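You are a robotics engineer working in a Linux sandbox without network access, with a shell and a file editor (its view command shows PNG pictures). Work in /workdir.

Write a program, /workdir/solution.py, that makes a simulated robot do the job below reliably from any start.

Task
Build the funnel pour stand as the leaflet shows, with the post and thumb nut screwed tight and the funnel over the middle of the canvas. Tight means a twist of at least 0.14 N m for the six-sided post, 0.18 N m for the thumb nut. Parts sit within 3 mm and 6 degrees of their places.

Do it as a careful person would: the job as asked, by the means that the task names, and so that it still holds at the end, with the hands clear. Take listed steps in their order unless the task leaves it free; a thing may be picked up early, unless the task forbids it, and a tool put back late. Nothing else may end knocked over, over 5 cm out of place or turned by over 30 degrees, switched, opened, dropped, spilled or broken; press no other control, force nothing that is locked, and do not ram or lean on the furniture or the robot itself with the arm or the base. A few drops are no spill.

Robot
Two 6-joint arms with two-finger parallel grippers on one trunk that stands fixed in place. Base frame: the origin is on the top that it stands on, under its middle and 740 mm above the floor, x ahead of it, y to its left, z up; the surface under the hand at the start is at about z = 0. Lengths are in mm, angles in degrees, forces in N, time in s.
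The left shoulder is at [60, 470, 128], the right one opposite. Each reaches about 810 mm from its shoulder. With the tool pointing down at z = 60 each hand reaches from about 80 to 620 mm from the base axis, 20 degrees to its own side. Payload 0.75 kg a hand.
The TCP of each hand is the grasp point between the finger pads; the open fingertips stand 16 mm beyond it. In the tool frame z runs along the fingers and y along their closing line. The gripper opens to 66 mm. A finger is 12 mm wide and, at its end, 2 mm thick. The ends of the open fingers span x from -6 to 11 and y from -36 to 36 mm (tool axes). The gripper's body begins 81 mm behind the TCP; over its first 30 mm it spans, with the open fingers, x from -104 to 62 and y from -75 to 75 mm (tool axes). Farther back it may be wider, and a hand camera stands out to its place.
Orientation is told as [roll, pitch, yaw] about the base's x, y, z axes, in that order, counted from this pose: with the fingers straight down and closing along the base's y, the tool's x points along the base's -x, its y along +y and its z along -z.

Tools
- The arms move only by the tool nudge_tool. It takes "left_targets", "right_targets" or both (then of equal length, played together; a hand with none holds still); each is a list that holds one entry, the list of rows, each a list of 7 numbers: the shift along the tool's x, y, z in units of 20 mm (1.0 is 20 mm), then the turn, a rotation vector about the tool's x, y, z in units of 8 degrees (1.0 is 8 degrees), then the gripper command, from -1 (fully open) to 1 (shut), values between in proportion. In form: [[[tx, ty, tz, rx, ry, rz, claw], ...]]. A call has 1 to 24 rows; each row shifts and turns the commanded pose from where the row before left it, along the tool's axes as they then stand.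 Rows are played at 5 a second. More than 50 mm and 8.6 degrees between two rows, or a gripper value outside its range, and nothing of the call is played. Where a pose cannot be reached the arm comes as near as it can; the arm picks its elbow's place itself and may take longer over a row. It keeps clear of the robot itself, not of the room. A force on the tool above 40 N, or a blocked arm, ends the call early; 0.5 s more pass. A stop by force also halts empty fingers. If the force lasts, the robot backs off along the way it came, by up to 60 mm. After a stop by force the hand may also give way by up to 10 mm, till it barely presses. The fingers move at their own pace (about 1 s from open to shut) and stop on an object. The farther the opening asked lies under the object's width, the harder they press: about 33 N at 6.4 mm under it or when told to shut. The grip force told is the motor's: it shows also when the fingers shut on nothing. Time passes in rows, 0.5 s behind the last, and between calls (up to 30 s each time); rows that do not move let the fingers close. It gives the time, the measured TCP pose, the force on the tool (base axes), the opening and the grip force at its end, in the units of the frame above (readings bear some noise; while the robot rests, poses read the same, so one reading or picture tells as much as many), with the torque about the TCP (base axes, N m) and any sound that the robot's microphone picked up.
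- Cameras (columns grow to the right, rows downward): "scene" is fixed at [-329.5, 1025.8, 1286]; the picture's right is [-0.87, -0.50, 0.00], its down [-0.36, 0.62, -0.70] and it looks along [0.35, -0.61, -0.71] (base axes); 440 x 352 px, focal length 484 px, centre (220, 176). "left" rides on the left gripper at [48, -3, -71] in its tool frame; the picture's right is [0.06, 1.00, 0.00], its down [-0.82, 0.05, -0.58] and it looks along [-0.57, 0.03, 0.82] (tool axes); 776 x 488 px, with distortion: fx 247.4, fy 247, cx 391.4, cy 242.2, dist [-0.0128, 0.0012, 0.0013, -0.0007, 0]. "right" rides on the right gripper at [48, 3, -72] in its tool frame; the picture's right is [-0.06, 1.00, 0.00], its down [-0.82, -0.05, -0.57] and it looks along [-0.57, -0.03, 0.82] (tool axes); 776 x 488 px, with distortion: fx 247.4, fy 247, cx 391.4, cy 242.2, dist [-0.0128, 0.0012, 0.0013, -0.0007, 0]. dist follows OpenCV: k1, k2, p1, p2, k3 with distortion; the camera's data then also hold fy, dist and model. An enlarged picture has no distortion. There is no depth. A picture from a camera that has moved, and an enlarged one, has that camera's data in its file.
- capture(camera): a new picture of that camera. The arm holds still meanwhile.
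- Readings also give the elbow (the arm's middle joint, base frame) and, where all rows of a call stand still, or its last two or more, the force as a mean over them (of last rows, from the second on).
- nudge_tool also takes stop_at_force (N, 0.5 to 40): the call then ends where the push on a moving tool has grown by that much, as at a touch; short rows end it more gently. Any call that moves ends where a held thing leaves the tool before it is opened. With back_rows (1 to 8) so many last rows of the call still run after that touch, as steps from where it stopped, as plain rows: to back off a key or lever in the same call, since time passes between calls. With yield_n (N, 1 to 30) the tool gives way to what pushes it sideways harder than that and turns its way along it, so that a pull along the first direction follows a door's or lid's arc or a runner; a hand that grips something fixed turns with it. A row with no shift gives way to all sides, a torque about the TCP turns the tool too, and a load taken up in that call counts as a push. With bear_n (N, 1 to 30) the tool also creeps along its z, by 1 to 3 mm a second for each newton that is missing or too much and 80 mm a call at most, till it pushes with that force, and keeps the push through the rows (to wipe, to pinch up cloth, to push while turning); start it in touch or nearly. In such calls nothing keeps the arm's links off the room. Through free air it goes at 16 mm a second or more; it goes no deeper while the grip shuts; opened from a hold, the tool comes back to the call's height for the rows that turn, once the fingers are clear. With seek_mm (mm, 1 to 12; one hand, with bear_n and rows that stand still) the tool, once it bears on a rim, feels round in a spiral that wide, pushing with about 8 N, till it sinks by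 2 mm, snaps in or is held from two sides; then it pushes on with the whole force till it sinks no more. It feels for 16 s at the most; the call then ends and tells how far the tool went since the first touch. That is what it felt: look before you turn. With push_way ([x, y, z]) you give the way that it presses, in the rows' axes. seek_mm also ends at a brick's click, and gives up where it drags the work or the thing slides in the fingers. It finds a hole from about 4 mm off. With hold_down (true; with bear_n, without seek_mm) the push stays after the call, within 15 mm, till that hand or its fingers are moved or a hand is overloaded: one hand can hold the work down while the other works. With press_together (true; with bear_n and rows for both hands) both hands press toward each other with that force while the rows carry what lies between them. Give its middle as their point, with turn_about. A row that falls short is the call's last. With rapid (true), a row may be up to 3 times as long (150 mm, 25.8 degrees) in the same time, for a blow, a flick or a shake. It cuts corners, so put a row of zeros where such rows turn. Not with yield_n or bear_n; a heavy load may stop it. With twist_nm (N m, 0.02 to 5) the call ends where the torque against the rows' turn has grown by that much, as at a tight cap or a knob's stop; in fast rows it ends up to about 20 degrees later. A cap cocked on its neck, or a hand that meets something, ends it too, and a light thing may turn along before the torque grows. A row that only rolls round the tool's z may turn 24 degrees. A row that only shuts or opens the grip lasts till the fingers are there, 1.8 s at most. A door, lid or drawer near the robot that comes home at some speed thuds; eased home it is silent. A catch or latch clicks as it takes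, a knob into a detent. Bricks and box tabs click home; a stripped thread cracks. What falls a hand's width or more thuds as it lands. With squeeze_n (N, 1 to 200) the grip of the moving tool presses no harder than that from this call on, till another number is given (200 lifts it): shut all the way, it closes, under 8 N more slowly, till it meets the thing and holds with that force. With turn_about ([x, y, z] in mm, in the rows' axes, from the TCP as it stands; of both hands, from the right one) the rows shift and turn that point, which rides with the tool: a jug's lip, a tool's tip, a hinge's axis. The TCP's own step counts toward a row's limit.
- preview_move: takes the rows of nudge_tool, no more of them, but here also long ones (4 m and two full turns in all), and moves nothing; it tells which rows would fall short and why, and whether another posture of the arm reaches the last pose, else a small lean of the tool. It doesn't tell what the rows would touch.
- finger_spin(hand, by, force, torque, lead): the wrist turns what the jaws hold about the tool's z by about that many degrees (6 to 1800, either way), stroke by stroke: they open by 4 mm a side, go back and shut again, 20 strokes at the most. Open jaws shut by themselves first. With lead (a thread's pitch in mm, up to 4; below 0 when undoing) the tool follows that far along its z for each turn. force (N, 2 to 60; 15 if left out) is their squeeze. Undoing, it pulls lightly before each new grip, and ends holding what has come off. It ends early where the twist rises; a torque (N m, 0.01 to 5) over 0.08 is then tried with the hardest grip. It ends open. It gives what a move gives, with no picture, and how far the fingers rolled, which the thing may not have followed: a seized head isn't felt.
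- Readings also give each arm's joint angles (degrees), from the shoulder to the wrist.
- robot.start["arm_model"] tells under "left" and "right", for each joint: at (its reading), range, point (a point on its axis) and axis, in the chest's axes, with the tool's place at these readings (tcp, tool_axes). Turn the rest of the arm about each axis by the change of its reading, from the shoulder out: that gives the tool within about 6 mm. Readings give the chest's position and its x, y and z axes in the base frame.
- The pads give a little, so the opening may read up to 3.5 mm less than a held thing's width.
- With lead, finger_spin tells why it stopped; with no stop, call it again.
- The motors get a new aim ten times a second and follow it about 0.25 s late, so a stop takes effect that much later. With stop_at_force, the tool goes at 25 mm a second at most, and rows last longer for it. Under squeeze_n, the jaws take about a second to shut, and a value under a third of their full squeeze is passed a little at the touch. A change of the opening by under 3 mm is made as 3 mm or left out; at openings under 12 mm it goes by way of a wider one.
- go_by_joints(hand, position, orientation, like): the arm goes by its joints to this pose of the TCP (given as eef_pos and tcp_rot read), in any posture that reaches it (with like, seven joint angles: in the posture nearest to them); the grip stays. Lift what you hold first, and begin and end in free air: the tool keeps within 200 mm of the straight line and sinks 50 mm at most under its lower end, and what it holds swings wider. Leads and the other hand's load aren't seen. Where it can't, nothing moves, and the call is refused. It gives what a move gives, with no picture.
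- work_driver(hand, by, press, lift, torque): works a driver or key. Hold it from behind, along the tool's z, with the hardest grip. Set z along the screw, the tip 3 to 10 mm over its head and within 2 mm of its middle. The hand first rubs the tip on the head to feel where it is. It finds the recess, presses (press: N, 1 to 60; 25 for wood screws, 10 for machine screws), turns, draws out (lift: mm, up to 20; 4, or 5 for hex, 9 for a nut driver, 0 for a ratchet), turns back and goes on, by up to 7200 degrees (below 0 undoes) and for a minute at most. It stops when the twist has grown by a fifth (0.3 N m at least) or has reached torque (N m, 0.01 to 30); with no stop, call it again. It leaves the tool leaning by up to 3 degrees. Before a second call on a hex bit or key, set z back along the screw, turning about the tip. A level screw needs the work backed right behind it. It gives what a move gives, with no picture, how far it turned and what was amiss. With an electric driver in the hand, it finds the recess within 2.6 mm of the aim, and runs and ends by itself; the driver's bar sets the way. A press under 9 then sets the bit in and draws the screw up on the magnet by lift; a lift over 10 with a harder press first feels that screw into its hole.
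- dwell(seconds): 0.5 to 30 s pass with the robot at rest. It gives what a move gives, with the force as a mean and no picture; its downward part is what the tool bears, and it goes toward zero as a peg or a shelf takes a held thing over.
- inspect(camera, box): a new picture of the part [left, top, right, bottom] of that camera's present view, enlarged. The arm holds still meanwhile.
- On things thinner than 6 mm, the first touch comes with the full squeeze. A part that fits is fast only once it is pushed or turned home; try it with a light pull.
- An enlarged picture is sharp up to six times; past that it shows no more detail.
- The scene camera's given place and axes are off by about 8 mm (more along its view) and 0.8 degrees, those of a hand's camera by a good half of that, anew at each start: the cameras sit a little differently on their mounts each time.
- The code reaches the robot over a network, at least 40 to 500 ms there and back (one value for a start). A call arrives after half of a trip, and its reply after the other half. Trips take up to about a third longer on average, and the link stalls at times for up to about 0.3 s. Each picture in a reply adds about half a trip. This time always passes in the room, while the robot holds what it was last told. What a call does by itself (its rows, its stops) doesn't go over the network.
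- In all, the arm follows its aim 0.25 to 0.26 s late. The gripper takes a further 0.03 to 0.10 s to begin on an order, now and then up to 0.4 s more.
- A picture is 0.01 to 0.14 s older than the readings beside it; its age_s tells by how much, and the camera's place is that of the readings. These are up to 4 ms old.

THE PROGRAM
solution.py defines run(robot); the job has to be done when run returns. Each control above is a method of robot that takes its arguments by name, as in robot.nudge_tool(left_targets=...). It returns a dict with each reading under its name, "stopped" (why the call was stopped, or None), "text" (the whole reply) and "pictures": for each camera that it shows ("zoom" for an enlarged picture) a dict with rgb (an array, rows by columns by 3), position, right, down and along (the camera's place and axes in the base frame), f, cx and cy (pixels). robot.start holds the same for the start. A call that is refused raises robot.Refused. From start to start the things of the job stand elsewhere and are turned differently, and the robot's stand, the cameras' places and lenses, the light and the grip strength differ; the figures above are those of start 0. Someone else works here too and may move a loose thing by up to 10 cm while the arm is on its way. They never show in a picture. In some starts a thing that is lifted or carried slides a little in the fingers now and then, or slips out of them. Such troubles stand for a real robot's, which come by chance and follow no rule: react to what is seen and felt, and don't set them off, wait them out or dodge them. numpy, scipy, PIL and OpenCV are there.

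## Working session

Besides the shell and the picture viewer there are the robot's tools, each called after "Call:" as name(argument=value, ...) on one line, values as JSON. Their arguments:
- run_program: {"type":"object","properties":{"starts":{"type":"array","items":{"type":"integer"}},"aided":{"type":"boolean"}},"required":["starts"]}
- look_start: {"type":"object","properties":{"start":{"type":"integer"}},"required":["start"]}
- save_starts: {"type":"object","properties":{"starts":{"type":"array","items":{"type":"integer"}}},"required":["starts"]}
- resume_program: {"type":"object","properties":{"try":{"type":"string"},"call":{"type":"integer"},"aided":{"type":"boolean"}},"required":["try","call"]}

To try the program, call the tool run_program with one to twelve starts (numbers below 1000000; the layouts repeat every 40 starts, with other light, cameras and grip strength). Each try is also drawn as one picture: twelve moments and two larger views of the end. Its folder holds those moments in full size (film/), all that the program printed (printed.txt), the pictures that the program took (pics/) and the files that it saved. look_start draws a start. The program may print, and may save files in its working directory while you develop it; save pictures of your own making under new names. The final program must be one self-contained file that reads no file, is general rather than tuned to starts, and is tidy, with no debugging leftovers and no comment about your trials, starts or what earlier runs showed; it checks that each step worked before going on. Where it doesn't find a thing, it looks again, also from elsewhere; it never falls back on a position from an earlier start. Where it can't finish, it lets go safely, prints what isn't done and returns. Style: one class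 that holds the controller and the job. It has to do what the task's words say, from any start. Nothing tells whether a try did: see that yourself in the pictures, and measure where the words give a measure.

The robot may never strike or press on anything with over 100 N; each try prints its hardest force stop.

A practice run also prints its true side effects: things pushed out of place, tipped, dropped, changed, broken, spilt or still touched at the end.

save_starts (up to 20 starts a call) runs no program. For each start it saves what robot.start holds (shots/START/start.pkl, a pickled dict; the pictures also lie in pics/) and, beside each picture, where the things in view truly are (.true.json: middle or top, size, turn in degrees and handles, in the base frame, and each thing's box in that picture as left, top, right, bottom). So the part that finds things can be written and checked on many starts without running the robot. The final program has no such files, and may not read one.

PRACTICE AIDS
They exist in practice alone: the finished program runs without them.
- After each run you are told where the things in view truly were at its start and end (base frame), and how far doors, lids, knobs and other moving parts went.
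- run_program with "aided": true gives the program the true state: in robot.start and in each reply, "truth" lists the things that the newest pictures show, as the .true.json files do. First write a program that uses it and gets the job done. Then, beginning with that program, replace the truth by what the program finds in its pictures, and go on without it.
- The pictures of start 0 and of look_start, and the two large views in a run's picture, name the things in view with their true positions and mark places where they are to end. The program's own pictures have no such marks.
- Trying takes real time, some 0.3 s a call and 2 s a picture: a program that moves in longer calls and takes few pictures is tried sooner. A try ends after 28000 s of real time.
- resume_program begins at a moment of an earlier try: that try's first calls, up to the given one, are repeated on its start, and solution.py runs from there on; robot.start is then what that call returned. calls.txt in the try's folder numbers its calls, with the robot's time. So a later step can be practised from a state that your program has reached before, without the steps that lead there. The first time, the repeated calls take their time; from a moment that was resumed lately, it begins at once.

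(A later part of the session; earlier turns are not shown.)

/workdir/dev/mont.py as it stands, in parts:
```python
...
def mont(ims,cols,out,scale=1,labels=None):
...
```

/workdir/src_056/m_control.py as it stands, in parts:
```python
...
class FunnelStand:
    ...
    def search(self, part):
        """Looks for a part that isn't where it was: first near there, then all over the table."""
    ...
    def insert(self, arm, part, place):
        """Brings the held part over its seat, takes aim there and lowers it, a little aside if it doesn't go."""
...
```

```bash
cd /workdir; sed -n 1,430p src/m_control.py
```

```text
# ---------------------------------------------------------------- the controller and the job

# How far the nut drags the ring arm along as it comes tight.
NUT_DRAG = 2
PARTS = ["canvas", "funnel", "ring arm", "divider", "nut", "sleeve"] + 4 * ["riser"]
# What a part is put on, the point of that which it aims at, and the part's pose from there in the pan's axes.
SEATS = {"canvas": ("pan", MIDDLE, shift(30 * Z)),
         "post": ("pan", STUD, np.eye(4)),
         "sleeve": ("post", 151 * Z, shift(-83 * Z)),
         "ring arm": ("post", 151 * Z, shift(-33 * Z) @ turn(Z, NUT_DRAG - 90)),
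         "nut": ("post", 151 * Z, shift(-13 * Z)),
         "funnel": ("ring arm", 105 * X, shift(-42 * Z)),
         "divider": ("funnel", 74 * Z, shift(-21 * Z))}
# The looks that survey an arm's side: x and y from its board, the hand's yaw and lean, and the distance.
SURVEY = [(0, 0, 0, 0, 420), (-110, -20, 10, -20, 340), (-80, 0, 110, -10, 330), (30, 20, 70, 0, 340),
          (110, 10, -10, 20, 360), (0, -20, -100, 15, 350), (70, -170, -60, 15, 340), (-40, -230, -120, 20, 350),
          (-20, -240, -10, 5, 340)]
# How far each joint's aim may run ahead of it in a push.
LEAD = np.array([9, 4, 4, 3, 3, 3])
# The twist (N m) that ends a fast stroke, and the reading, the wrist's friction included, at which a thread is tight.
FIRM, TIGHT = 0.22, 0.34


class Setback(Exception):
    """A step went wrong. It may be tried again from a fresh look."""


def check(good, trouble):
    if not good:
        raise Setback(trouble)
    return good


class FunnelStand:
    def __init__(self, robot):
        self.robot = robot
        self.left, self.right = self.arms = [make_arm(robot.start, hand) for hand in ("left", "right")]
        self.fixtures, self.parts, self.pan = [], [], None
        self.cloths, self.balks, self.fallen, self.canvas_laid = np.zeros((0, 3)), [], None, False
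        self.note(robot.start)

    # ------------------------------------------------------------ what is where

    def things(self, *but):
        """Everything known on the table, but for these and for what the hands hold."""
        known, but = [*self.fixtures, self.pan, *self.parts], [*but, *(arm.held for arm in self.arms)]
        return [thing for thing in known if thing and all(thing is not b for b in but)]

    def blockers(self, *but):
        held = [arm.held for arm in self.arms if arm.held and all(arm.held is not b for b in but)]
        return [thing for thing in self.things(*but) if thing.name != "board"] + held

    def scene(self, *but):
        return make_scene(self.things(*but), self.cloths, self.balks)

    def named(self, name):
        return next(thing for thing in [*self.fixtures, self.pan, *self.parts] if thing.name == name)

    def arm_for(self, point):
        return min(self.arms, key=lambda arm: length(arm.shoulder - point))

    def over(self, base):
        """A board or the pan, and the things on it."""
        into, size = inverse(base.pose), base.shape.corners.max(0)
        return [thing for thing in self.things() if (abs(apply(into, middle_of(thing))) < size)[:2].all()]

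    def carry(self, base, pose):
        """Takes a board or the pan to have that pose, and the things on it to have gone along."""
        move = pose @ inverse(base.pose)
        for thing in self.over(base):
            thing.pose = pose if thing is base else move @ thing.pose

    # ------------------------------------------------------------ moving

    def note(self, reply):
        self.reading = reply
        for arm in self.arms:
            arm.q = told_joints(arm, read_pose(reply, arm.hand))
            arm.gap = reply[arm.hand + "_finger_gap"]
            arm.tool = true_tool(arm, arm.q)
            if arm.held:
                arm.held.pose = arm.tool @ arm.grip

    def send(self, arm, moves, **options):
        """Plays the rows; tells why the robot stopped short, if it did."""
        rows = [[*(move[:3] / 20).tolist(), *(move[3:] / 8).tolist(), float(arm.claw)] for move in moves]
        self.note(self.robot.nudge_tool(**{arm.hand + "_targets": [rows]}, **options))
        stopped = self.reading["stopped"]
        if stopped:
            arm.play = -0.3 * joint_slack(arm, arm.q)[0]
        if "left the tool" in str(stopped) or arm.held and arm.gap < arm.width - 8:
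            part, arm.held = arm.held, None
            if part:
                self.fallen = part
                part.pose = shift((FLOOR - apply(part.pose, part.skin)[:, 2].min()) * Z) @ part.pose
            raise Setback(f"the {arm.hand} hand lost its hold")
        return stopped

    def follow(self, arm, path, touching=False):
        """Leads the joints through a list of angles, ahead of them by their sag and by the play of their friction."""
        path = np.vstack([arm.q, path])
        sag, most = joint_slack(arm, path)
        plays = [arm.play]
        for step, limit in zip(np.diff(path, axis=0), most[1:]):
            play, way = np.clip(plays[-1], -limit, limit), np.sign(step)
            plays.append(play + (way * limit - play) * ramp(abs(step), 0, 0.08))
        poses = told_tool(arm, path + plays + sag)
        moves = []
        for move in inverse(poses[:-1]) @ poses[1:]:
            count = 1 + int(max(length(move[:3, 3]) / 48, length(twist_of(move)[3:]) / 8.3))
            parts = np.array([motion(twist_of(move) * k / count) for k in range(count + 1)])
            moves += [twist_of(part) for part in inverse(parts[:-1]) @ parts[1:]]
        for first in range(0, len(moves), 24):
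            stopped = self.send(arm, moves[first:first + 24])
            if stopped:
                check(touching, f"the {arm.hand} arm was stopped: {stopped}")
                return
        arm.play = path[-1] + plays[-1] - arm.q
        if not touching:
            sliding = way * (arm.q - path[max(0, len(path) - 4)]) > 0.1
            arm.play = np.where(sliding, way * limit, np.clip(arm.play, -limit, limit))

    def glide(self, arm, goal, stride=12, touching=False):
        """Moves the tool in a straight line, by about that many mm a row."""
        move = twist_of(inverse(arm.tool) @ goal)
        count = 2 + int(max(length(move[:3]) / stride, length(move[3:]) / min(stride, 6)))
        path = joints_for(arm, np.array([between(arm.tool, goal, (k + 1) / count) for k in range(count)]))
        check(abs(np.diff([arm.q, *path], axis=0)).max() < 40 and leeway(arm, path[-1]) > -4, "a pose is out of reach")
        self.follow(arm, path, touching)

    def settle(self, arm, goal, within=0.8):
        for _ in range(4):
            if length(twist_of(inverse(arm.tool) @ goal) * [1, 1, 0.5, 0.8, 0.8, 0.5]) < within:
                break
            self.glide(arm, goal)
            check(length((arm.tool - goal)[:3, 3]) < 14, f"something is in the {arm.hand} hand's way")

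    def sweep(self, arm, corners):
        """Moves the joints together, from one set of angles to the next."""
        path, pace = [arm.q], (18, 5) if arm.held else (30, 6.5)
        for corner in corners:
            poses = told_tool(arm, np.linspace(path[-1], corner, 21))
            moves = np.array([twist_of(move) for move in inverse(poses[:-1]) @ poses[1:]])
            count = 1 + int(20 * (length(moves.reshape(-1, 2, 3)) / pace).max())
            path += [*np.linspace(path[-1], corner, count + 1)[1:], corner]
        self.follow(arm, path[1:])

    def travel(self, arm, goal):
        """Goes to a pose in free air by a way that is clear, the other arm having made room."""
        for other in self.arms:
            if other is not arm:
                self.park(other)
        arm.parked = False
        self.sweep(arm, check(route(arm, self.scene(), goal), "there is no free way"))

    def park(self, arm):
        if not arm.parked:
            self.sweep(arm, check(route(arm, self.scene(), park_pose(arm)), "there is no free way"))
            arm.parked = True

    def set_gap(self, arm, gap, squeeze=200):
        if arm.claw != 1 - gap / 33:
            arm.claw = 1 - gap / 33
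            self.send(arm, np.zeros((2, 6)), squeeze_n=squeeze)

    def back_off(self, arm, by=45):
        """Draws the hand back along its fingers, as far as the arm reaches."""
        self.glide(arm, within_reach(arm, arm.tool @ shift(-by * Z), 0), 8)

    def release(self, arm, gap):
        """Lets go, to that opening or as much wider as there is room for, and draws back."""
        arm.held = None
        self.glide(arm, arm.tool)
        self.set_gap(arm, widest_gap(self.scene(), arm.tool, gap))
        self.back_off(arm)

    def roll(self, arm, degrees, **options):
        """Turns the wrist alone; tells why it stopped short, if it did."""
        count = int(np.clip(abs(degrees) / 5, 1, 24))
        return self.send(arm, count * [np.r_[0, 0, 0, 0, 0, degrees / count]], **options)

    # ------------------------------------------------------------ looking

    def look(self, arm, thing=None, below=0):
        """The hand's picture and, if a thing is given, an enlarged one of it, or of its hub and so much under that."""
        self.note(self.robot.dwell(seconds=0.5))
        views = [make_view(self.robot.capture(camera=arm.hand)["pictures"][arm.hand], arm, self.reading)]
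        if thing:
            corners = thing.shape.corners[length(thing.shape.corners[:, :2]) < (35 if below else np.inf)]
            margins = np.vstack([14 * STAR, 12 * STAR - below * Z])
            pixels = project(views[0], apply(thing.pose, corners)[:, None] + margins).reshape(-1, 2)
            box = np.clip([pixels.min(0), pixels.max(0)], 0, views[0].size).round().astype(int)
            if 8 < np.ptp(box, axis=0).min() and np.ptp(box, axis=0).max() < 420:
                reply = self.robot.inspect(camera=arm.hand, box=box.ravel().tolist())
                views.append(make_view(reply["pictures"]["zoom"], arm, self.reading))
        return views

    def look_round(self, point, distance, count, thing=None):
        """Pictures of a place from several sides."""
        arm, views = self.arm_for(point), []
        marks = apply(thing.pose, RIM) if thing and thing.name == "canvas" and thing.built else point + 12 * STAR
        for _ in range(count):
            eyes = [view.eye for view in views]
            self.travel(arm, plan_sight(arm, self.scene(), self.blockers(thing), marks, distance, eyes))
            self.set_gap(arm, OPEN)
            views += self.look(arm, thing)
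        return views

    def scan(self, arm):
        """Looks over the arm's side of the table, and learns the arm's errors from the board that lies there."""
        board, views = make_thing("board", shift((330, arm.side * 265, 0))), []
        set_errors(arm, np.zeros(18))
        arm.parked = False
        for x, y, yaw, lean, distance in SURVEY:
            tool = sight(arm, board.pose[:3, 3] + (x, arm.side * y, 0), arm.side * yaw, lean, distance)
            self.sweep(arm, [joints_for(arm, within_reach(arm, tool))])
            views += self.look(arm)
            arm.tint = find_tint(views)
            if len(views) == 1:
                board.pose = find_flat("board", views, [], [(180, 500), sorted(arm.side * np.array([100, 450]))])
            calibrate([arm], [board], views, (40, 30, 20, 10, 6) if len(views) < 5 else (15, 6))
            self.note(self.reading)
        self.sweep(arm, [joints_for(arm, park_pose(arm))])
        return board, views

    def survey(self):
        """Finds out how the arms truly stand, and where everything is."""
        self.fixtures, self.parts, self.pan = [], [], None
        self.park(self.left)
        (funnel_board, views), (riser_board, more) = self.scan(self.right), self.scan(self.left)
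        views, boards = views + more, [funnel_board, riser_board]
        centre = (funnel_board.pose + riser_board.pose)[:2, 3] / 2
        tray = make_thing("tray", find_flat("tray", views, [], centre[:, None] + [(-150, 120), (-70, 70)]))
        calibrate(self.arms, [*boards, tray], views, (25, 15, 10, 6, 4, 3, 2, 1.5, 1.5))
        self.note(self.reading)
        check(min(support(mark, views, [])[0] for mark in (*boards, tray)) > 0.45, "a board or the pan isn't found")
        near = best_views(views, middle_of(tray), [])
        self.pan = make_thing("pan", max(tray.pose @ turn(Z, steps(0, 270, 90)),
                                         key=lambda pose: support(make_thing("pegs", pose), near, [])[0]))
        self.pan_yaw = heading(self.pan.pose[:3, 0])
        leaflets = [make_thing("leaflet", shift([*centre + (270, y), 0])) for y in steps(-60, 60, 30)]
        for leaflet in leaflets:
            fit(leaflet, views, [], FLAT, 25)
        leaflet = max(leaflets, key=lambda leaflet: sum(support(leaflet, views, [])))
        self.fixtures = [*boards, leaflet, make_thing("block", riser_board.pose @ shift((-40, 0, 6))),
                         make_thing("holder", funnel_board.pose @ shift((75, 60, 6))),
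                         make_thing("peg", funnel_board.pose @ shift((90, -22, 6))),
                         make_thing("peg", funnel_board.pose @ shift((90, -80, 6)))]
        self.cloths = find_cloths(views)
        homes = [riser_board if name in ("riser", "canvas") else funnel_board for name in PARTS]
        loose = [make_thing(name, home.pose @ shift(-300 * Z), SEATS.get(name)) for name, home in zip(PARTS, homes)]
        self.parts = [*loose, make_thing("post", self.fixtures[-1].pose, SEATS["post"])]
        for part, home in zip(loose, homes):
            own = [view for view in views if view.arm is self.arm_for(middle_of(home))]
            if not self.detect(part, own, middle_of(home), 220, 0.3):
                self.search(part)

    def detect(self, part, views, point, radius, least=0.42, poses=()):
        """Looks for the part in these views, within that radius of the point; tells whether it is found."""
        blockers, scene, area = self.blockers(part), self.scene(), point[:2, None] + [-radius, radius]
        masks = blockers + [make_thing("cover", self.pan.pose)] * (part.name in ("riser", "canvas", "post"))
        wide = radius > 50
        seated = wide and part.seat and self.named(part.seat[0]).built
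        if seated:
            poses = [*poses, best_turn(part, self.entry_of(part), views, blockers)]
        levels = [0] + [48] * any(other.name == "canvas" and other.built for other in self.parts)
        levels += [140] if seated and part.name == "divider" else []
        spots = [spot for level in levels
                 for spot in likely_spots(part.name, views, masks, area, level, 3 if wide else 1)]
        found = find(part.name, views, blockers, scene, spots, poses)
        if not (found and found.score[0] > least) and wide and part.name in ("riser", "post"):
            spots = grid(*(steps(low, high, 2.5) for low, high in area), [0]).reshape(-1, 3)
            spots[:, 2], least = ground(scene, spots), 0.5
            found = find(part.name, views, blockers, scene, [], traced_poses(part.name, views, blockers, spots))
        if found and (found.score[0] > least or merit(found) > 1.5):
            part.pose = tidied(found)
            return True
        return False

    def search(self, part):
        """Looks for a part that isn't where it was: first near there, then all over the table."""
        part.built = False
        last = np.clip(middle_of(part), (180, -420, 15), (430, 420, 15))
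        others = grid((200, 400), (-380, -130, 130, 380), [15]).reshape(-1, 3)
        for point in [last, *others[length(others - last).argsort()]]:
            if self.detect(part, self.look_round(point, 280, 3), point, 190):
                return
        raise Setback(f"the {part.name} isn't to be found")

    def study(self, part):
        """Measures a part's pose from two sides, and follows up any neighbour that has moved."""
        for _ in range(3):
            views = self.look_round(middle_of(part), 130 + 1.3 * part.shape.radius, 2, part)
            if length(middle_of(part)[:2] - self.pan.pose[:2, 3]) < 120:
                self.track_pan(views)
            if self.detect(part, views, middle_of(part), 25, poses=[part.pose]):
                break
            if not self.detect(part, views, middle_of(part), 130):
                self.search(part)
        else:
            raise Setback(f"the {part.name} can't be made out")
        for other in self.parts:
            if other is not part and not other.built and gone(other, views, self.blockers(other)):
                last = middle_of(other)
                if not self.detect(other, views, last, 130, poses=[other.pose]):
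                    self.detect(other, self.look_round(last, 280, 2), last, 130, poses=[other.pose])

    def gauge(self, *parts):
        """Measures built parts finely against the pan, in one look from above, taking them to be level."""
        views = self.look_round(middle_of(parts[0]), 130 + 1.3 * parts[0].shape.radius, 1, parts[0])
        steady = self.track_pan(views)
        for part in parts:
            level = shift([*part.pose[:2, 3], self.seat_of(part)[2, 3]]) @ turn(Z, heading(part.pose[:3, 0]))
            pale, blockers, spread = part.name == "canvas", self.blockers(part), (1.5, 1.5, 0.5, 0.1, 0.1, 1.5)
            seen = refit(make_thing(part.name, level), views, blockers, spread, 0 if pale else 7)
            if pale:
                traced = refit(make_thing("canvas", traced_canvas(level, views[0])), views, blockers, spread)
                seen = traced if traced.score[0] > seen.score[0] + 0.03 else seen
            if steady and seen.score[0] > (0.57 if pale else 0.45):
                part.pose = seen.pose
            else:
                self.study(part)

    def track_pan(self, views):
        """Fits the pan to these views; tells whether they bear it out."""
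        level = make_thing("pan", shift(self.pan.pose[:3, 3] * [1, 1, 0]) @ turn(Z, heading(self.pan.pose[:3, 0])))
        seen = refit(level, views, self.blockers(self.pan), (2.5, 2.5, 1, 0.15, 0.15, 1), 25)
        if merit(seen) > 1.15:
            self.carry(self.pan, seen.pose)
        return merit(seen) > 1.15

    def track_base(self, part, views):
        """Fits the pan, and what the part is to be put on, to these views."""
        base, found = self.named(part.seat[0]), self.track_pan(views)
        if base is not self.pan:
            fixed = base.name == "post"
            spread = (0.7, 0.7, 0.3, 0.1, 0.1, 1) if fixed else (2, 2, 0.3, 0.2, 0.2, 1.5)
            seen = refit(base, views, self.blockers(base), spread, 0 if fixed else 7)
            found = seen.score[0] > 0.4 or found and fixed
            if seen.score[0] > 0.4:
                base.pose = seen.pose
            elif not fixed:
                self.detect(base, views, middle_of(base), 130)
        check(found, f"the {base.name} has moved")

    def study_pan(self):
        """Finds the pan anew, and follows the boards beside it."""
        for count in (1, 2, 3):
            views = self.look_round(middle_of(self.pan), 250 + 30 * count, count, self.pan)
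            if not self.track_pan(views):
                pose = find_flat("tray", views, self.blockers(self.pan), self.pan.pose[:2, 3:] + [-120, 120])
                self.carry(self.pan, pose @ turn(Z, 90 * round(heading((inverse(pose) @ self.pan.pose)[:3, 0]) / 90)))
                if not self.track_pan(views):
                    continue
            for board in self.fixtures[:2]:
                seen = refit(board, views, self.blockers(), (2, 2, 0.01, 0.01, 0.01, 1), 15)
                if seen.score[0] > 0.5 and length(twist_of(inverse(board.pose) @ seen.pose)) > 2:
                    self.carry(board, seen.pose)
            return
        raise Setback("the pan isn't to be found")

    def confirm(self, arm, part):
        """A last look, from just before the grasp, that the part is still there."""
        self.set_gap(arm, OPEN)
        views = self.look(arm, part)
        if part.built:
            self.track_pan(views)
        seen = refit(part, views[-1:], self.blockers(part), (2, 2, 0.2, 0.3, 0.3, 2))
        check(seen.score[0] > 0.42, f"the {part.name} has moved")
        part.pose = seen.pose

    def measure_grip(self, arm, views):
        """Finds how the part sits in the fingers; tells whether the views show it."""
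        part, blockers = arm.held, self.blockers(arm.held)
        best, most, sway = None, 0.35, min(18, 700 / part.shape.radius)
        spread, lead = (2, 0.5, 2, 1.5, sway / 2.5, 3), 0.03
        if part.name == "canvas":
            spread, lead = (2.5, 0.7, 2.5, 0.7, 2, 0.7), 0.1
        spins = {"post": (0, 20, -20), "ring arm": (0, 7, -7), "divider": (0, 7, -7)}.get(part.name, [0])
        slips = grid((0, 7, -7), sway * steps(-5, 5, 1), spins).reshape(-1, 3)
        for slide, tilt, spin in sorted(slips, key=length):
            far = abs(tilt) > 2.5 * sway
            if most > (0.6 if far else 0.7):
                break
            guess = make_thing(part.name, arm.tool @ shift(slide * Z) @ turn(Y, tilt) @ arm.grip @ turn(Z, spin))
            seek(guess, views, blockers, spread, arm.tool @ shift(9 * Z))
            score = support(guess, views, blockers)[0]
            if score > max(most, 0.6 * far):
                best, most = guess, score + lead
        if best:
            part.pose, arm.grip = best.pose, inverse(arm.tool) @ best.pose
        return bool(best)

    # ------------------------------------------------------------ handling

    def take_hold(self, arm, part, width, squeeze=200):
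        self.set_gap(arm, 0, squeeze)
        check(abs(arm.gap - width) < 6, f"the fingers missed the {part.name}")
        arm.held, arm.grip, arm.width, arm.source = part, inverse(arm.tool) @ part.pose, arm.gap, arm.tool
        part.built, part.facing = False, None

    def lift(self, arm, least=22):
        """Raises the held part straight up, till it is clear of whatever it stood on or in."""
        skin, points = apply(arm.held.pose, arm.held.skin), self.scene().points
        top = points[cKDTree(skin[:, :2]).query(points[:, :2])[0] < 5, 2].max(initial=0)
        rise = np.clip(top + 10 - skin[:, 2].min(), least, 100)
        self.glide(arm, within_reach(arm, shift(rise * Z) @ arm.tool, 0), 6)

    def pick(self, arm, part, grasp):
        grip = GRIPS[part.name]
        self.travel(arm, part.pose @ grasp @ BACK)
        self.confirm(arm, part)
        self.set_gap(arm, grip.wide)
        self.settle(arm, part.pose @ grasp @ shift(-25 * Z), 1.2)
        self.glide(arm, part.pose @ grasp, 6)
        self.settle(arm, part.pose @ grasp, 1.5)
        self.take_hold(arm, part, grip.width, grip.squeeze)
        self.lift(arm)

    def seat_of(self, part):
        """Where the part belongs, given how the things under it stand."""
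        base, point, pose = part.seat
        return frame(self.pan.pose[:3, :3], apply(self.named(base).pose, point)) @ pose

    def entry_of(self, part):
        """Where the part comes to rest when it is put on: on its seat, or at the start of its thread."""
        return self.seat_of(part) @ shift((THREADS[part.name].travel if part.name in THREADS else 0) * Z)
```

```bash
cd /workdir; sed -n 430,870p src/m_control.py
```

```text
    def feel_down(self, arm, goal, level):
        """Sinks in short steps, the wrist steering the part's foot; tells if it got to that level over the goal."""
        heights = 7 * [np.inf] + [(arm.tool - goal)[2, 3]]
        while heights[-1] > level and heights[-8 if heights[-1] > level + 7 else -6] - heights[-1] > 1.5:
            wrist = apply(arm.tool, -arm.links[2] * Z)
            foot = arm.held.pose[:3, 3] - wrist
            miss = ((goal - arm.tool) @ arm.grip)[:3, 3] * [0.6, 0.6, 0]
            self.glide(arm, shift(wrist - 1.5 * Z) @ swing(foot, foot + miss) @ shift(-wrist) @ arm.tool)
            heights.append((arm.tool - goal)[2, 3])
        return heights[-1] <= level

    def lower(self, arm, goal, mouth):
        """Lowers what the hand holds through the mouth of its seat and home; tells whether it went."""
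        def height():
            return (arm.tool - goal)[2, 3]

        self.settle(arm, shift((mouth + 14) * Z) @ goal, 1.5)
        self.glide(arm, shift((mouth + 8) * Z) @ goal, 3)
        for _ in range(3):
            level = height() if self.feel_down(arm, goal, mouth - 4) else -3
            while level > -3 and height() < level + 5:
                level = min(level, height()) - 12 if height() > 14 else -3
                self.glide(arm, shift(level * Z) @ goal, 3, touching=True)
            if height() < min(4.5, mouth / 2):
                return True
            if arm.held.name not in ("riser", "post", "sleeve", "ring arm"):
                break
            before = height()
            self.send(arm, np.zeros((3, 6)), bear_n=6, seek_mm=3, push_way=(-arm.tool[2, :3]).tolist())
            miss = (arm.tool - goal)[:3, 3] * [1, 1, 0]
            if height() > before - 1.5 or length(miss) > 5:
                break
            goal = shift(miss) @ goal
        return False

    def insert(self, arm, part, place):
        """Brings the held part over its seat, takes aim there and lowers it, a little aside if it doesn't go."""
        def seated(by):
            return shift(by) @ tool_at_seat(place, arm.grip, self.entry_of(part), grip.period)

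        def astray():
            return length(twist_of(inverse(arm.tool) @ seated(grip.hover * Z))) > 20

        grip = GRIPS[part.name]
        for aside in [0 * X, 0 * X, *turn(Z, heading(place[:3, 0]) + np.array([0, 180, 60, 240, 120, 300]))[:, :3, 0]]:
            if astray():
                self.travel(arm, seated(grip.hover * Z))
            self.settle(arm, seated(grip.hover * Z), 3)
            views = self.look(arm, part, 30)
            check(self.measure_grip(arm, views[-1:]), f"the {part.name} can't be made out in the fingers")
            self.track_base(part, views)
            goal = seated(aside)
            cost = strain(arm, goal) + crowding(self.scene(), grip.wide, goal)
            check(cost < np.inf, f"the {part.name} is held askew")
            if astray():
                continue
            if self.lower(arm, goal, grip.mouth):
                return
            self.glide(arm, shift((goal[2, 3] + grip.mouth + 12 - arm.tool[2, 3]) * Z) @ arm.tool, 5)
        raise Setback(f"the {part.name} won't go on")

    def set_down(self, arm, rest, place):
        """Leaves the held part at a resting pose on the table."""
        part, grip = arm.held, GRIPS[arm.held.name]
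        self.travel(arm, shift(20 * Z) @ tool_at_seat(place, arm.grip, rest, grip.period))
        self.measure_grip(arm, self.look(arm, part)[-1:])
        self.glide(arm, shift(-2 * Z) @ tool_at_seat(place, arm.grip, rest, grip.period), 3, touching=True)
        self.release(arm, grip.wide)

    def take_stance(self, plan, within):
        arm = check(plan, "there is no room for the hand").arm
        self.travel(arm, plan.tool @ BACK)
        self.set_gap(arm, plan.gap)
        self.settle(arm, plan.tool @ shift(-20 * Z), 1.2)
        self.glide(arm, plan.tool, 6)
        self.settle(arm, plan.tool, within)

    def shove(self, plan, pinch, dip=0):
        """Pushes something, or pinches it with that force and draws it along; tells how the hand moved.

        With a dip, the fingers first feel that much deeper for the ground.
        The joints are soft, so their aim runs ahead of them till they follow.
        """
        self.take_stance(plan, 1.5)
        arm, goal = plan.arm, plan.move @ plan.tool
        if dip:
            self.glide(arm, shift(-dip * Z) @ plan.tool, 3, touching=True)
        elif pinch:
            goal = shift((arm.tool - goal)[2, 3] * Z) @ goal
        if pinch:
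            self.set_gap(arm, 0, pinch)
        start, way = arm.tool, (goal - arm.tool)[:2, 3]
        target, aim = joints_for(arm, goal), None
        for _ in range(14):
            rest = dot((goal - arm.tool)[:2, 3], unit(way))
            if rest < 0.15 + length(way) / 25 or not pinch and (arm.tool - goal)[2, 3] > 7:
                break
            if aim is None:
                aim = joints_for(arm, shift(2 * (dip or (goal - arm.tool)[2, 3]) * Z) @ arm.tool)
            share = min(0.8, 22 / rest, 1 / abs((target - arm.q) / LEAD).max())
            ahead = arm.q + np.clip(aim - arm.q + (target - arm.q) * share, -LEAD, LEAD)
            self.follow(arm, np.linspace(aim, ahead, 5), touching=True)
            check(arm.gap > 1, f"the {arm.hand} hand lost its hold")
            aim = None if self.reading["stopped"] else ahead
        return shift((arm.tool - start)[:3, 3] * [1, 1, 0])

    def free_hands(self):
        """Sets down what the hands hold, near by or else where it came from, and draws them back."""
        for arm in self.arms:
            if arm.held:
                self.lift(arm, 0)
                aside = arm.held.name in GRIPS and plan_put_aside(arm, self.scene())
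                if aside:
                    self.set_down(arm, *aside)
                    continue
                self.travel(arm, within_reach(arm, shift(60 * Z) @ arm.source, 0))
                self.glide(arm, arm.source, 3, touching=True)
            if not arm.parked:
                self.release(arm, min(arm.gap + 20, OPEN))

    def recover(self):
        """After a setback: frees the hands, and makes sure of the pan, of a part that fell and of what is built."""
        self.free_hands()
        if self.pan:
            self.study_pan()
        if self.pan and self.pan.built:
            canvas, fallen = self.named("canvas"), self.fallen
            if fallen and self.canvas_laid:
                self.gauge(canvas)
            if fallen:
                self.study(fallen)
            self.fallen = None
            self.place_pan(30)
            if self.canvas_laid and (fallen or not canvas.built):
                self.install_canvas(1.2)
            if self.named("ring arm").built:
                self.mend_ring()

    # ------------------------------------------------------------ the steps of the job

    def place_pan(self, slack=8):
        """Slides the pan to where both arms can work on it."""
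        for _ in range(9):
            goal = plan_pan_place(self.left, self.right, self.pan, self.things(*self.over(self.pan)), self.pan_yaw)
            way = length(twist_of(inverse(self.pan.pose) @ goal) * [1, 1, 0, 0, 0, 2])
            if way < slack:
                break
            plan = plan_drag(self.arms, self.scene(self.pan), self.pan, between(self.pan.pose, goal, min(1, 90 / way)))
            self.carry(self.pan, self.shove(plan, 200, 3) @ self.pan.pose)
            self.release(plan.arm, plan.gap)
            self.study_pan()
        self.pan.built = True

    def on_seat(self, part):
        """Whether the part sits where it belongs; a threaded one anywhere along its thread."""
        miss = inverse(self.seat_of(part)) @ part.pose
        high = 2 + (THREADS[part.name].travel + GRIPS[part.name].mouth / 2 if part.name in THREADS else 1.5)
        turned = abs(wrap(heading(miss[:3, 0]), 90)) if part.name == "divider" else 0
        return length(miss[:2, 3]) < 6 and -9 < miss[2, 3] < high and angle(miss[:3, 2], Z) < 7 and turned < 4

    def install(self, part):
        """Moves a part onto its seat, by way of a new grasp if need be; first what it sits on, if that has come off."""
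        if not self.named(part.seat[0]).built:
            self.install(self.named(part.seat[0]))
        for _ in range(6):
            self.study(part)
            part.built = self.on_seat(part)
            if part.built:
                return
            seat = self.entry_of(part)
            plan = check(plan_move(self.arms, self.scene(part), part, seat), f"the {part.name} can't be grasped")
            part.pose = plan.pose
            self.pick(plan.arm, part, plan.grasp)
            if plan.seat is not seat:
                self.set_down(plan.arm, plan.seat, plan.place)
                continue
            self.insert(plan.arm, part, plan.place)
            if part.name in THREADS and lean_of(plan.arm.tool) < 4:
                self.roll(plan.arm, 140 - plan.arm.q[5], twist_nm=FIRM)
            self.release(plan.arm, GRIPS[part.name].wide)
        raise Setback(f"the {part.name} doesn't stay on its seat")

    def install_riser(self, pin):
        """Puts on the pin the riser that is easiest to get at."""
        def room(riser):
            return self.scene(riser).tree.query(middle_of(riser) + 15 * Z)[0]

        loose = [part for part in self.parts if part.name == "riser" and not part.built]
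        riser = max(loose, key=lambda riser: room(riser) + 1000 * (riser.seat is not None))
        riser.seat = "pan", pin, np.eye(4)
        self.install(riser)

    def move_canvas(self, canvas):
        """Pinches the canvas at an edge, and lays it on the risers, its far edge first."""
        props = props_under(self.scene(canvas), canvas)
        plans = (plan_canvas(arm, self.scene(canvas), canvas.pose, props, self.seat_of(canvas)) for arm in self.arms)
        plan = check(len(props) and next(filter(None, plans), None), "the canvas can't be grasped")
        arm, (_, tilt) = plan.arm, plan.pick
        self.travel(arm, shift(-4 * Z) @ canvas_stances(canvas.pose, plan.grasp, props, tilt)[0] @ BACK)
        self.confirm(arm, canvas)
        under, holding = canvas_stances(canvas.pose, plan.grasp, props, tilt)
        self.settle(arm, shift(-4 * Z) @ under @ shift(-35 * Z), 1.5)
        self.glide(arm, shift(-4 * Z) @ under, 6)
        self.glide(arm, between(under, holding, 0.5), 4, touching=True)
        self.take_hold(arm, canvas, 17)
        arm.grip = inverse(plan.grasp)
        self.glide(arm, shift(25 * Z) @ holding, 5)
        arm.width = arm.gap

        spin, tilt = inverse(self.seat_of(canvas)) @ plan.place[0], plan.place[1]

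        def stances():
            seat = self.seat_of(canvas)
            short = shift(-8 * unit((seat @ spin @ plan.grasp)[:3, 2]))
            return canvas_stances(short @ seat @ spin, inverse(arm.grip), riser_tops(short @ seat), tilt, True)

        self.travel(arm, shift(22 * Z) @ stances()[1])
        views = self.look(arm)
        self.measure_grip(arm, views)
        under, holding = stances()
        self.settle(arm, shift(10 * Z) @ holding, 1.2)
        self.glide(arm, holding, 3, touching=True)
        arm.held = None
        self.set_gap(arm, OPEN)
        self.glide(arm, under, 3)
        self.glide(arm, shift(-5 * Z) @ under, 3)
        self.back_off(arm)
        canvas.pose, canvas.built = self.seat_of(canvas), True

    def install_canvas(self, slack=0.8):
        """Lays the canvas on the risers, if it isn't there, and centres it."""
        canvas = self.named("canvas")
        for _ in range(4):
            if not canvas.built:
                self.study(canvas)
            if self.on_risers(canvas) and self.centre_canvas(canvas, slack):
                self.canvas_laid = True
                return
            self.move_canvas(canvas)
        raise Setback("the canvas doesn't stay on the risers")

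    def on_risers(self, canvas):
        miss = inverse(self.seat_of(canvas)) @ canvas.pose
        canvas.built = length(miss[:2, 3]) < 30 and abs(miss[2, 3]) < 4 and abs(wrap(heading(miss[:3, 0]), 180)) < 25
        return canvas.built

    def centre_canvas(self, canvas, slack):
        """Nudges the canvas till it is centred and square; tells whether it is still on the risers.

        A push that fell short is made that much longer the next time.
        """
        beyond, side = np.zeros(4), None
        for attempt in range(12):
            self.gauge(canvas)
            if not self.on_risers(canvas):
                return False
            seat = self.seat_of(canvas)
            canvas.pose = canvas.pose @ turn(Z, 180 * round(heading((inverse(seat) @ canvas.pose)[:3, 0]) / 180))
            miss, gaps = twist_of(inverse(seat) @ canvas.pose), standing_out(canvas.pose, seat)
            if length(miss[:2]) < slack + attempt / 8 and abs(miss[5]) < 2:
                return True
            if side is not None:
                beyond[side] += np.clip(0.8 * gaps[side].mean(), -2, 2)
            side = gaps.max(1).argmax()
            plan = plan_push(self.arms, self.scene(canvas), seat @ SIDES[side], gaps[side].max() + 6, beyond[side])
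            if not plan and length(miss[:2]) < 3 and abs(miss[5]) < 5:
                return True
            self.shove(plan, 0)
            canvas.pose = shift(gaps[side].mean() * unit(plan.move[:3, 3])) @ canvas.pose
            self.release(plan.arm, plan.gap)
        raise Setback("the canvas won't come to its place")

    def snug(self, arm):
        """Turns the wrist on in small steps till it bears the twist of a tight part; tells if it came near that."""
        start, twists_felt = arm.q[5], [0]
        while twists_felt[-1] < TIGHT and arm.q[5] < start + 25 and len(twists_felt) < 20:
            self.send(arm, np.outer([1, 0, 0, 0], [0, 0, 0, 0, 0, 0.8 + 5 * (TIGHT - twists_felt[-1])]))
            twists_felt.append(-dot(self.reading[arm.hand + "_wrist_torque"], arm.tool[:3, 2]))
        return max(twists_felt) > TIGHT - 0.04

    def tighten(self, part):
        """Screws a part down stroke by stroke till it is tight. The fingers open while they still bear the twist.

        A grip beside the axis swings the hand round it, so the next grip is taken midway along that swing.
        """
        thread, grip, home = THREADS[part.name], GRIPS[part.name], self.seat_of(part)[:3, 3]
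        above, near = np.clip(part.pose[2, 3] - home[2], 0, thread.travel), part.facing is not None
        arm = min(self.arms, key=lambda arm: length(arm.shoulder - home) - 25 * (arm is self.right))

        def stance(facing):
            return shift(home + above * Z) @ turn(Z, facing) @ grip.plain

        facings = (part.facing if near else heading(part.pose[:3, 0])) + np.arange(0, 360, thread.flats)
        facing = facings[abs(joints_for(arm, stance(facings))[:, 5] + 125).argmin()]
        self.travel(arm, within_reach(arm, shift(25 * Z) @ stance(facing), 0))
        self.confirm(arm, part)
        self.set_gap(arm, 48)
        home[:2] = middle_of(part)[:2]
        for _ in range(int(2 * 360 * thread.travel / thread.pitch / thread.stroke)):
            self.settle(arm, stance(facing))
            self.set_gap(arm, 0)
            check(abs(arm.gap - grip.width) < 6, f"the fingers missed the {part.name}")
            start, wound = arm.tool, arm.q[5]
            tight = (near or self.roll(arm, thread.stroke, twist_nm=FIRM)) and self.snug(arm)
            home[:2], facing, near = (start + arm.tool)[:2, 3] / 2, heading(-arm.tool[:3, 0]), False
            self.set_gap(arm, 48)
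            if tight:
                part.pose, part.facing = shift(self.seat_of(part)[:3, 3]) @ turn(Z, facing), facing
                self.release(arm, 48)
                return
            above = max(above - (arm.q[5] - wound) / 360 * thread.pitch, 0)
            self.glide(arm, shift(5 * Z) @ arm.tool)
            self.roll(arm, -thread.flats * round((arm.q[5] + 125) / thread.flats))
            facing = heading(-arm.tool[:3, 0])
        raise Setback(f"the {part.name} doesn't come tight")

    def screw_on(self, part):
        self.install(part)
        self.tighten(part)
        self.study(part)
        check(abs((part.pose - self.seat_of(part))[2, 3]) < 3, f"the {part.name} isn't down")

    def ring_offset(self):
        """By how much the ring, or the funnel in it, is turned anticlockwise from over the canvas's middle."""
        ring, funnel, canvas = map(self.named, ("ring arm", "funnel", "canvas"))
        self.gauge(*[ring, funnel] if funnel.built else [ring])
        foot = self.seat_of(ring)[:3, 3]
        centre = funnel.pose[:3, 3] - ring.pose[:3, 3] if funnel.built else ring.pose[:3, 0]
        return wrap(heading(centre) - heading((canvas.pose + self.seat_of(canvas))[:3, 3] / 2 - foot))

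    def turn_ring(self, aim, slack):
        """Turns the ring arm till its ring, or the funnel in it, lies that far anticlockwise of the canvas's middle.

        Each turn allows for the last one's miss. A long anticlockwise turn loosens the threads, so it is followed up.
        """
        ring, nut, beyond, aimed = self.named("ring arm"), self.named("nut"), 0, False
        riders = [thing for thing in map(self.named, ("ring arm", "funnel", "divider")) if thing.built]
        for attempt in range(14):
            offset = self.ring_offset() - aim
            if abs(offset) < slack + attempt / 20:
                return
            beyond += aimed * np.clip(0.8 * offset, -1.5, 1.5)
            aimed = -5 < offset < 20
            move = turn_about(ring.pose[:3, 3], Z, -np.clip(offset + beyond, -20, 20))
            plan = plan_ring_turn(self.arms, self.scene(*riders), ring.pose, 20 if len(riders) > 1 else 2, move)
            self.shove(plan, 15)
            for rider in riders:
                rider.pose = move @ rider.pose
            self.release(plan.arm, plan.gap)
            if offset < -5 and nut.built:
                self.tighten(nut)
        raise Setback("the ring arm won't come to its place")

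    def install_ring(self):
        """Puts the ring arm on and aligns it, allowing for how far the nut will drag it along."""
        self.install(self.named("ring arm"))
        self.turn_ring(NUT_DRAG, 2.5)

    def mend_ring(self):
        """Makes sure of the ring arm and the funnel. A knock that swung them aside may have loosened the threads."""
        ring, nut, funnel = map(self.named, ("ring arm", "nut", "funnel"))
        self.gauge(ring)
        if funnel.built:
            self.study(funnel)
            funnel.built = self.on_seat(funnel)
        if nut.facing is not None and abs(self.ring_offset()) > 6:
            self.turn_ring(NUT_DRAG, 2.5)
            self.tighten(nut)
            self.turn_ring(0, 0.7)

    def shift_divider(self, divider, way):
        """Shifts the divider within its play in the funnel, by closing the fingers where its knob belongs."""
        plan = plan_knob_pinch(self.arm_for(middle_of(divider)), self.scene(divider), divider.pose, way)
        self.take_stance(plan, 0.6)
        self.set_gap(plan.arm, 0, 15)
        self.set_gap(plan.arm, plan.gap)
        self.back_off(plan.arm)

    def look_over(self):
        """A last check of what can shift, and the mending of it."""
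        divider = self.named("divider")
        self.install_canvas(1.6)
        for slack in steps(2, 3, 0.2):
            self.turn_ring(0, 1)
            self.install(divider)
            self.gauge(divider)
            way = (apply(self.pan.pose, MIDDLE) - divider.pose[:3, 3]) * [1, 1, 0]
            if length(way) < slack:
                return
            self.shift_divider(divider, way)
        raise Setback("the divider won't come to its place")

    def withdraw(self):
        check(not any(arm.held for arm in self.arms), "a hand isn't free")
        for arm in self.arms:
            self.park(arm)

    def persist(self, step, mend):
        """Tries a step several times, mending things in between; tells whether it succeeded."""
        for attempt in range(8):
            try:
                if attempt:
                    mend()
                step()
                self.balks = []
                return True
            except (Setback, self.robot.Refused, ValueError) as trouble:
                print("Setback:", trouble)
                self.balks += [arm.tool for arm in self.arms if not arm.parked]
        return False

    def build(self):
        part = self.named
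        todo = [("finding the parts", self.survey), ("placing the pan", self.place_pan),
                *((f"riser {k + 1}", lambda k=k: self.install_riser(PINS[k])) for k in range(4)),
                ("the canvas", self.install_canvas),
                ("the post", lambda: self.screw_on(part("post"))),
                ("the sleeve", lambda: self.install(part("sleeve"))),
                ("the ring arm", self.install_ring),
                ("the thumb nut", lambda: self.screw_on(part("nut"))),
                ("the ring arm's turn", lambda: self.turn_ring(0, 0.7)),
                ("the funnel", lambda: self.install(part("funnel"))),
                ("the divider", lambda: self.install(part("divider"))),
                ("the last check", self.look_over)]
        while todo and self.persist(todo[0][1], self.recover):
            todo.pop(0)
        self.persist(self.withdraw, self.free_hands)
        print("Not done: " + ", ".join(what for what, _ in todo) if todo else "The stand is built.")


def run(robot):
    FunnelStand(robot).build()
```

```bash
cd /workdir; ls runs/056_start398/pics | wc -l; ls runs/056_start398/pics | sed -n '1,6p'; ls runs/056_start398/pics | grep png | tail -90 | tr '\n' ' '; echo; awk '$2>1150 && ($4=="capture"||$4=="inspect"){printf "%s@%s:%s ",$1,$2,substr($4,1,1)}' runs/056_start398/calls.txt; cat dev/mont.py
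```

```text
550
000_left.json
000_left.png
000_right.json
000_right.png
000_scene.json
000_scene.png
648_zoom.png 651_right.png 652_zoom.png 655_right.png 656_zoom.png 667_right.png 668_zoom.png 692_left.png 693_zoom.png 696_left.png 697_zoom.png 700_left.png 701_zoom.png 705_right.png 706_zoom.png 709_right.png 710_zoom.png 717_left.png 718_zoom.png 721_left.png 722_zoom.png 726_right.png 727_zoom.png 730_right.png 731_zoom.png 739_left.png 740_zoom.png 743_left.png 744_zoom.png 748_right.png 749_zoom.png 752_right.png 753_zoom.png 756_right.png 757_zoom.png 763_left.png 764_zoom.png 767_left.png 768_zoom.png 773_right.png 774_zoom.png 777_right.png 778_zoom.png 782_right.png 783_zoom.png 790_left.png 791_zoom.png 794_left.png 795_zoom.png 799_right.png 800_zoom.png 803_right.png 804_zoom.png 807_right.png 808_zoom.png 811_right.png 812_zoom.png 817_right.png 818_zoom.png 824_left.png 825_zoom.png 828_left.png 829_zoom.png 833_right.png 834_zoom.png 837_right.png 838_zoom.png 841_right.png 844_right.png 848_right.png 851_right.png 852_zoom.png 855_right.png 856_zoom.png 859_right.png 860_zoom.png 864_right.png 865_zoom.png 868_right.png 869_zoom.png 878_right.png 879_zoom.png 902_left.png 903_zoom.png 906_left.png 907_zoom.png 912_right.png 913_zoom.png 997_left.png 998_zoom.png 
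665@1190.2:c 666@1190.3:i 669@1196.9:c 670@1197.0:i 674@1207.3:c 675@1207.4:i 678@1211.8:c 679@1211.9:i 686@1257.0:c 687@1257.1:i 690@1263.8:c 691@1263.9:i 695@1272.2:c 696@1272.3:i 699@1277.2:c 700@1277.3:i 703@1289.3:c 704@1289.4:i 710@1300.0:c 711@1300.1:i 714@1306.8:c 715@1306.9:i 719@1315.2:c 720@1315.3:i 723@1320.5:c 724@1320.6:i 728@1333.2:c 729@1333.3:i 736@1347.7:c 737@1347.8:i 740@1354.4:c 741@1354.5:i 745@1362.2:c 746@1362.2:i 749@1366.2:c 750@1366.3:i 753@1374.8:c 754@1374.9:i 757@1378.1:c 758@1378.2:i 762@1389.8:c 763@1389.9:i 769@1402.0:c 770@1402.0:i 773@1408.9:c 774@1409.0:i 778@1417.3:c 779@1417.4:i 782@1421.6:c 783@1421.7:i 786@1427.0:c 789@1432.0:c 793@1441.7:c 796@1446.9:c 797@1447.0:i 800@1451.0:c 801@1451.0:i 804@1457.4:c 805@1457.5:i 808@1462.1:c 809@1462.2:i 812@1467.5:c 813@1467.6:i 822@1482.1:c 823@1482.2:i 846@1516.0:c 847@1516.0:i 850@1520.8:c 851@1520.9:i 856@1535.7:c 857@1535.8:i 939@1702.3:c 940@1702.4:i 943@1707.2:c 944@1707.3:i 947@1715.1:c 948@1715.2:i 952@1723.8:c 953@1723.9:i 956@1727.7:c 957@1727.8:i 961@1743.0:c 962@1743.1:i 972@1762.4:c 973@1762.5:i 995@1791.7:c 996@1791.8:i 999@1796.0:c 1000@1796.0:i 1004@1807.8:c 1005@1807.9:i 1008@1811.7:c 1009@1811.7:i 1013@1823.2:c 1014@1823.2:i 1023@1839.4:c 1024@1839.5:i 1045@1867.4:c 1046@1867.5:i 1049@1872.1:c 1050@1872.2:i 1053@1879.5:c 1054@1879.6:i 1057@1883.4:c 1058@1883.5:i 1061@1887.0:c 1062@1887.1:i 1065@1892.4:c 1066@1892.5:i 1069@1899.2:c 1070@1899.2:i 1087@1927.9:c 1088@1928.0:i 1091@1931.4:c 1092@1931.5:i 1095@1936.9:c 1096@1937.0:i 1099@1943.9:c 1100@1944.0:i import cv2,numpy as np,pickle,sys
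def mont(ims,cols,out,scale=1,labels=None):
    h=max(i.shape[0] for i in ims); w=max(i.shape[1] for i in ims)
    rows=(len(ims)+cols-1)//cols
    M=np.zeros((rows*h,cols*w,3),np.uint8)
    for k,i in enumerate(ims):
        i=np.ascontiguousarray(i).copy()
        if labels: cv2.putText(i,str(labels[k]),(3,16),0,0.55,(255,0,255),1,cv2.LINE_AA)
        M[k//cols*h:k//cols*h+i.shape[0],k%cols*w:k%cols*w+i.shape[1]]=i
    if scale!=1: M=cv2.resize(M,None,fx=scale,fy=scale,interpolation=cv2.INTER_AREA)
    cv2.imwrite(out,M[...,::-1])
```

```bash
cd /workdir; python - <<'E'
import sys; sys.path.insert(0,'dev')
from mont import mont
import cv2,glob,re
fs=[f for f in glob.glob('runs/056_start398/pics/*.png')]
fs=sorted(fs,key=lambda f:int(re.search(r'/(\d+)_',f.split('pics')[1]).group(1)))
sel=[f for f in fs if 700<=int(f.split('/')[-1].split('_')[0])<=880 and 'zoom' in f]
ims=[]
for f in sel:
    im=cv2.imread(f)[...,::-1]; s=min(200/im.shape[1],170/im.shape[0]); ims.append(cv2.resize(im,None,fx=s,fy=s,interpolation=cv2.INTER_AREA))
mont(ims,7,'pics/a.png',labels=[f.split('/')[-1][:3] for f in sel])
E
```

```text
(no output)
```

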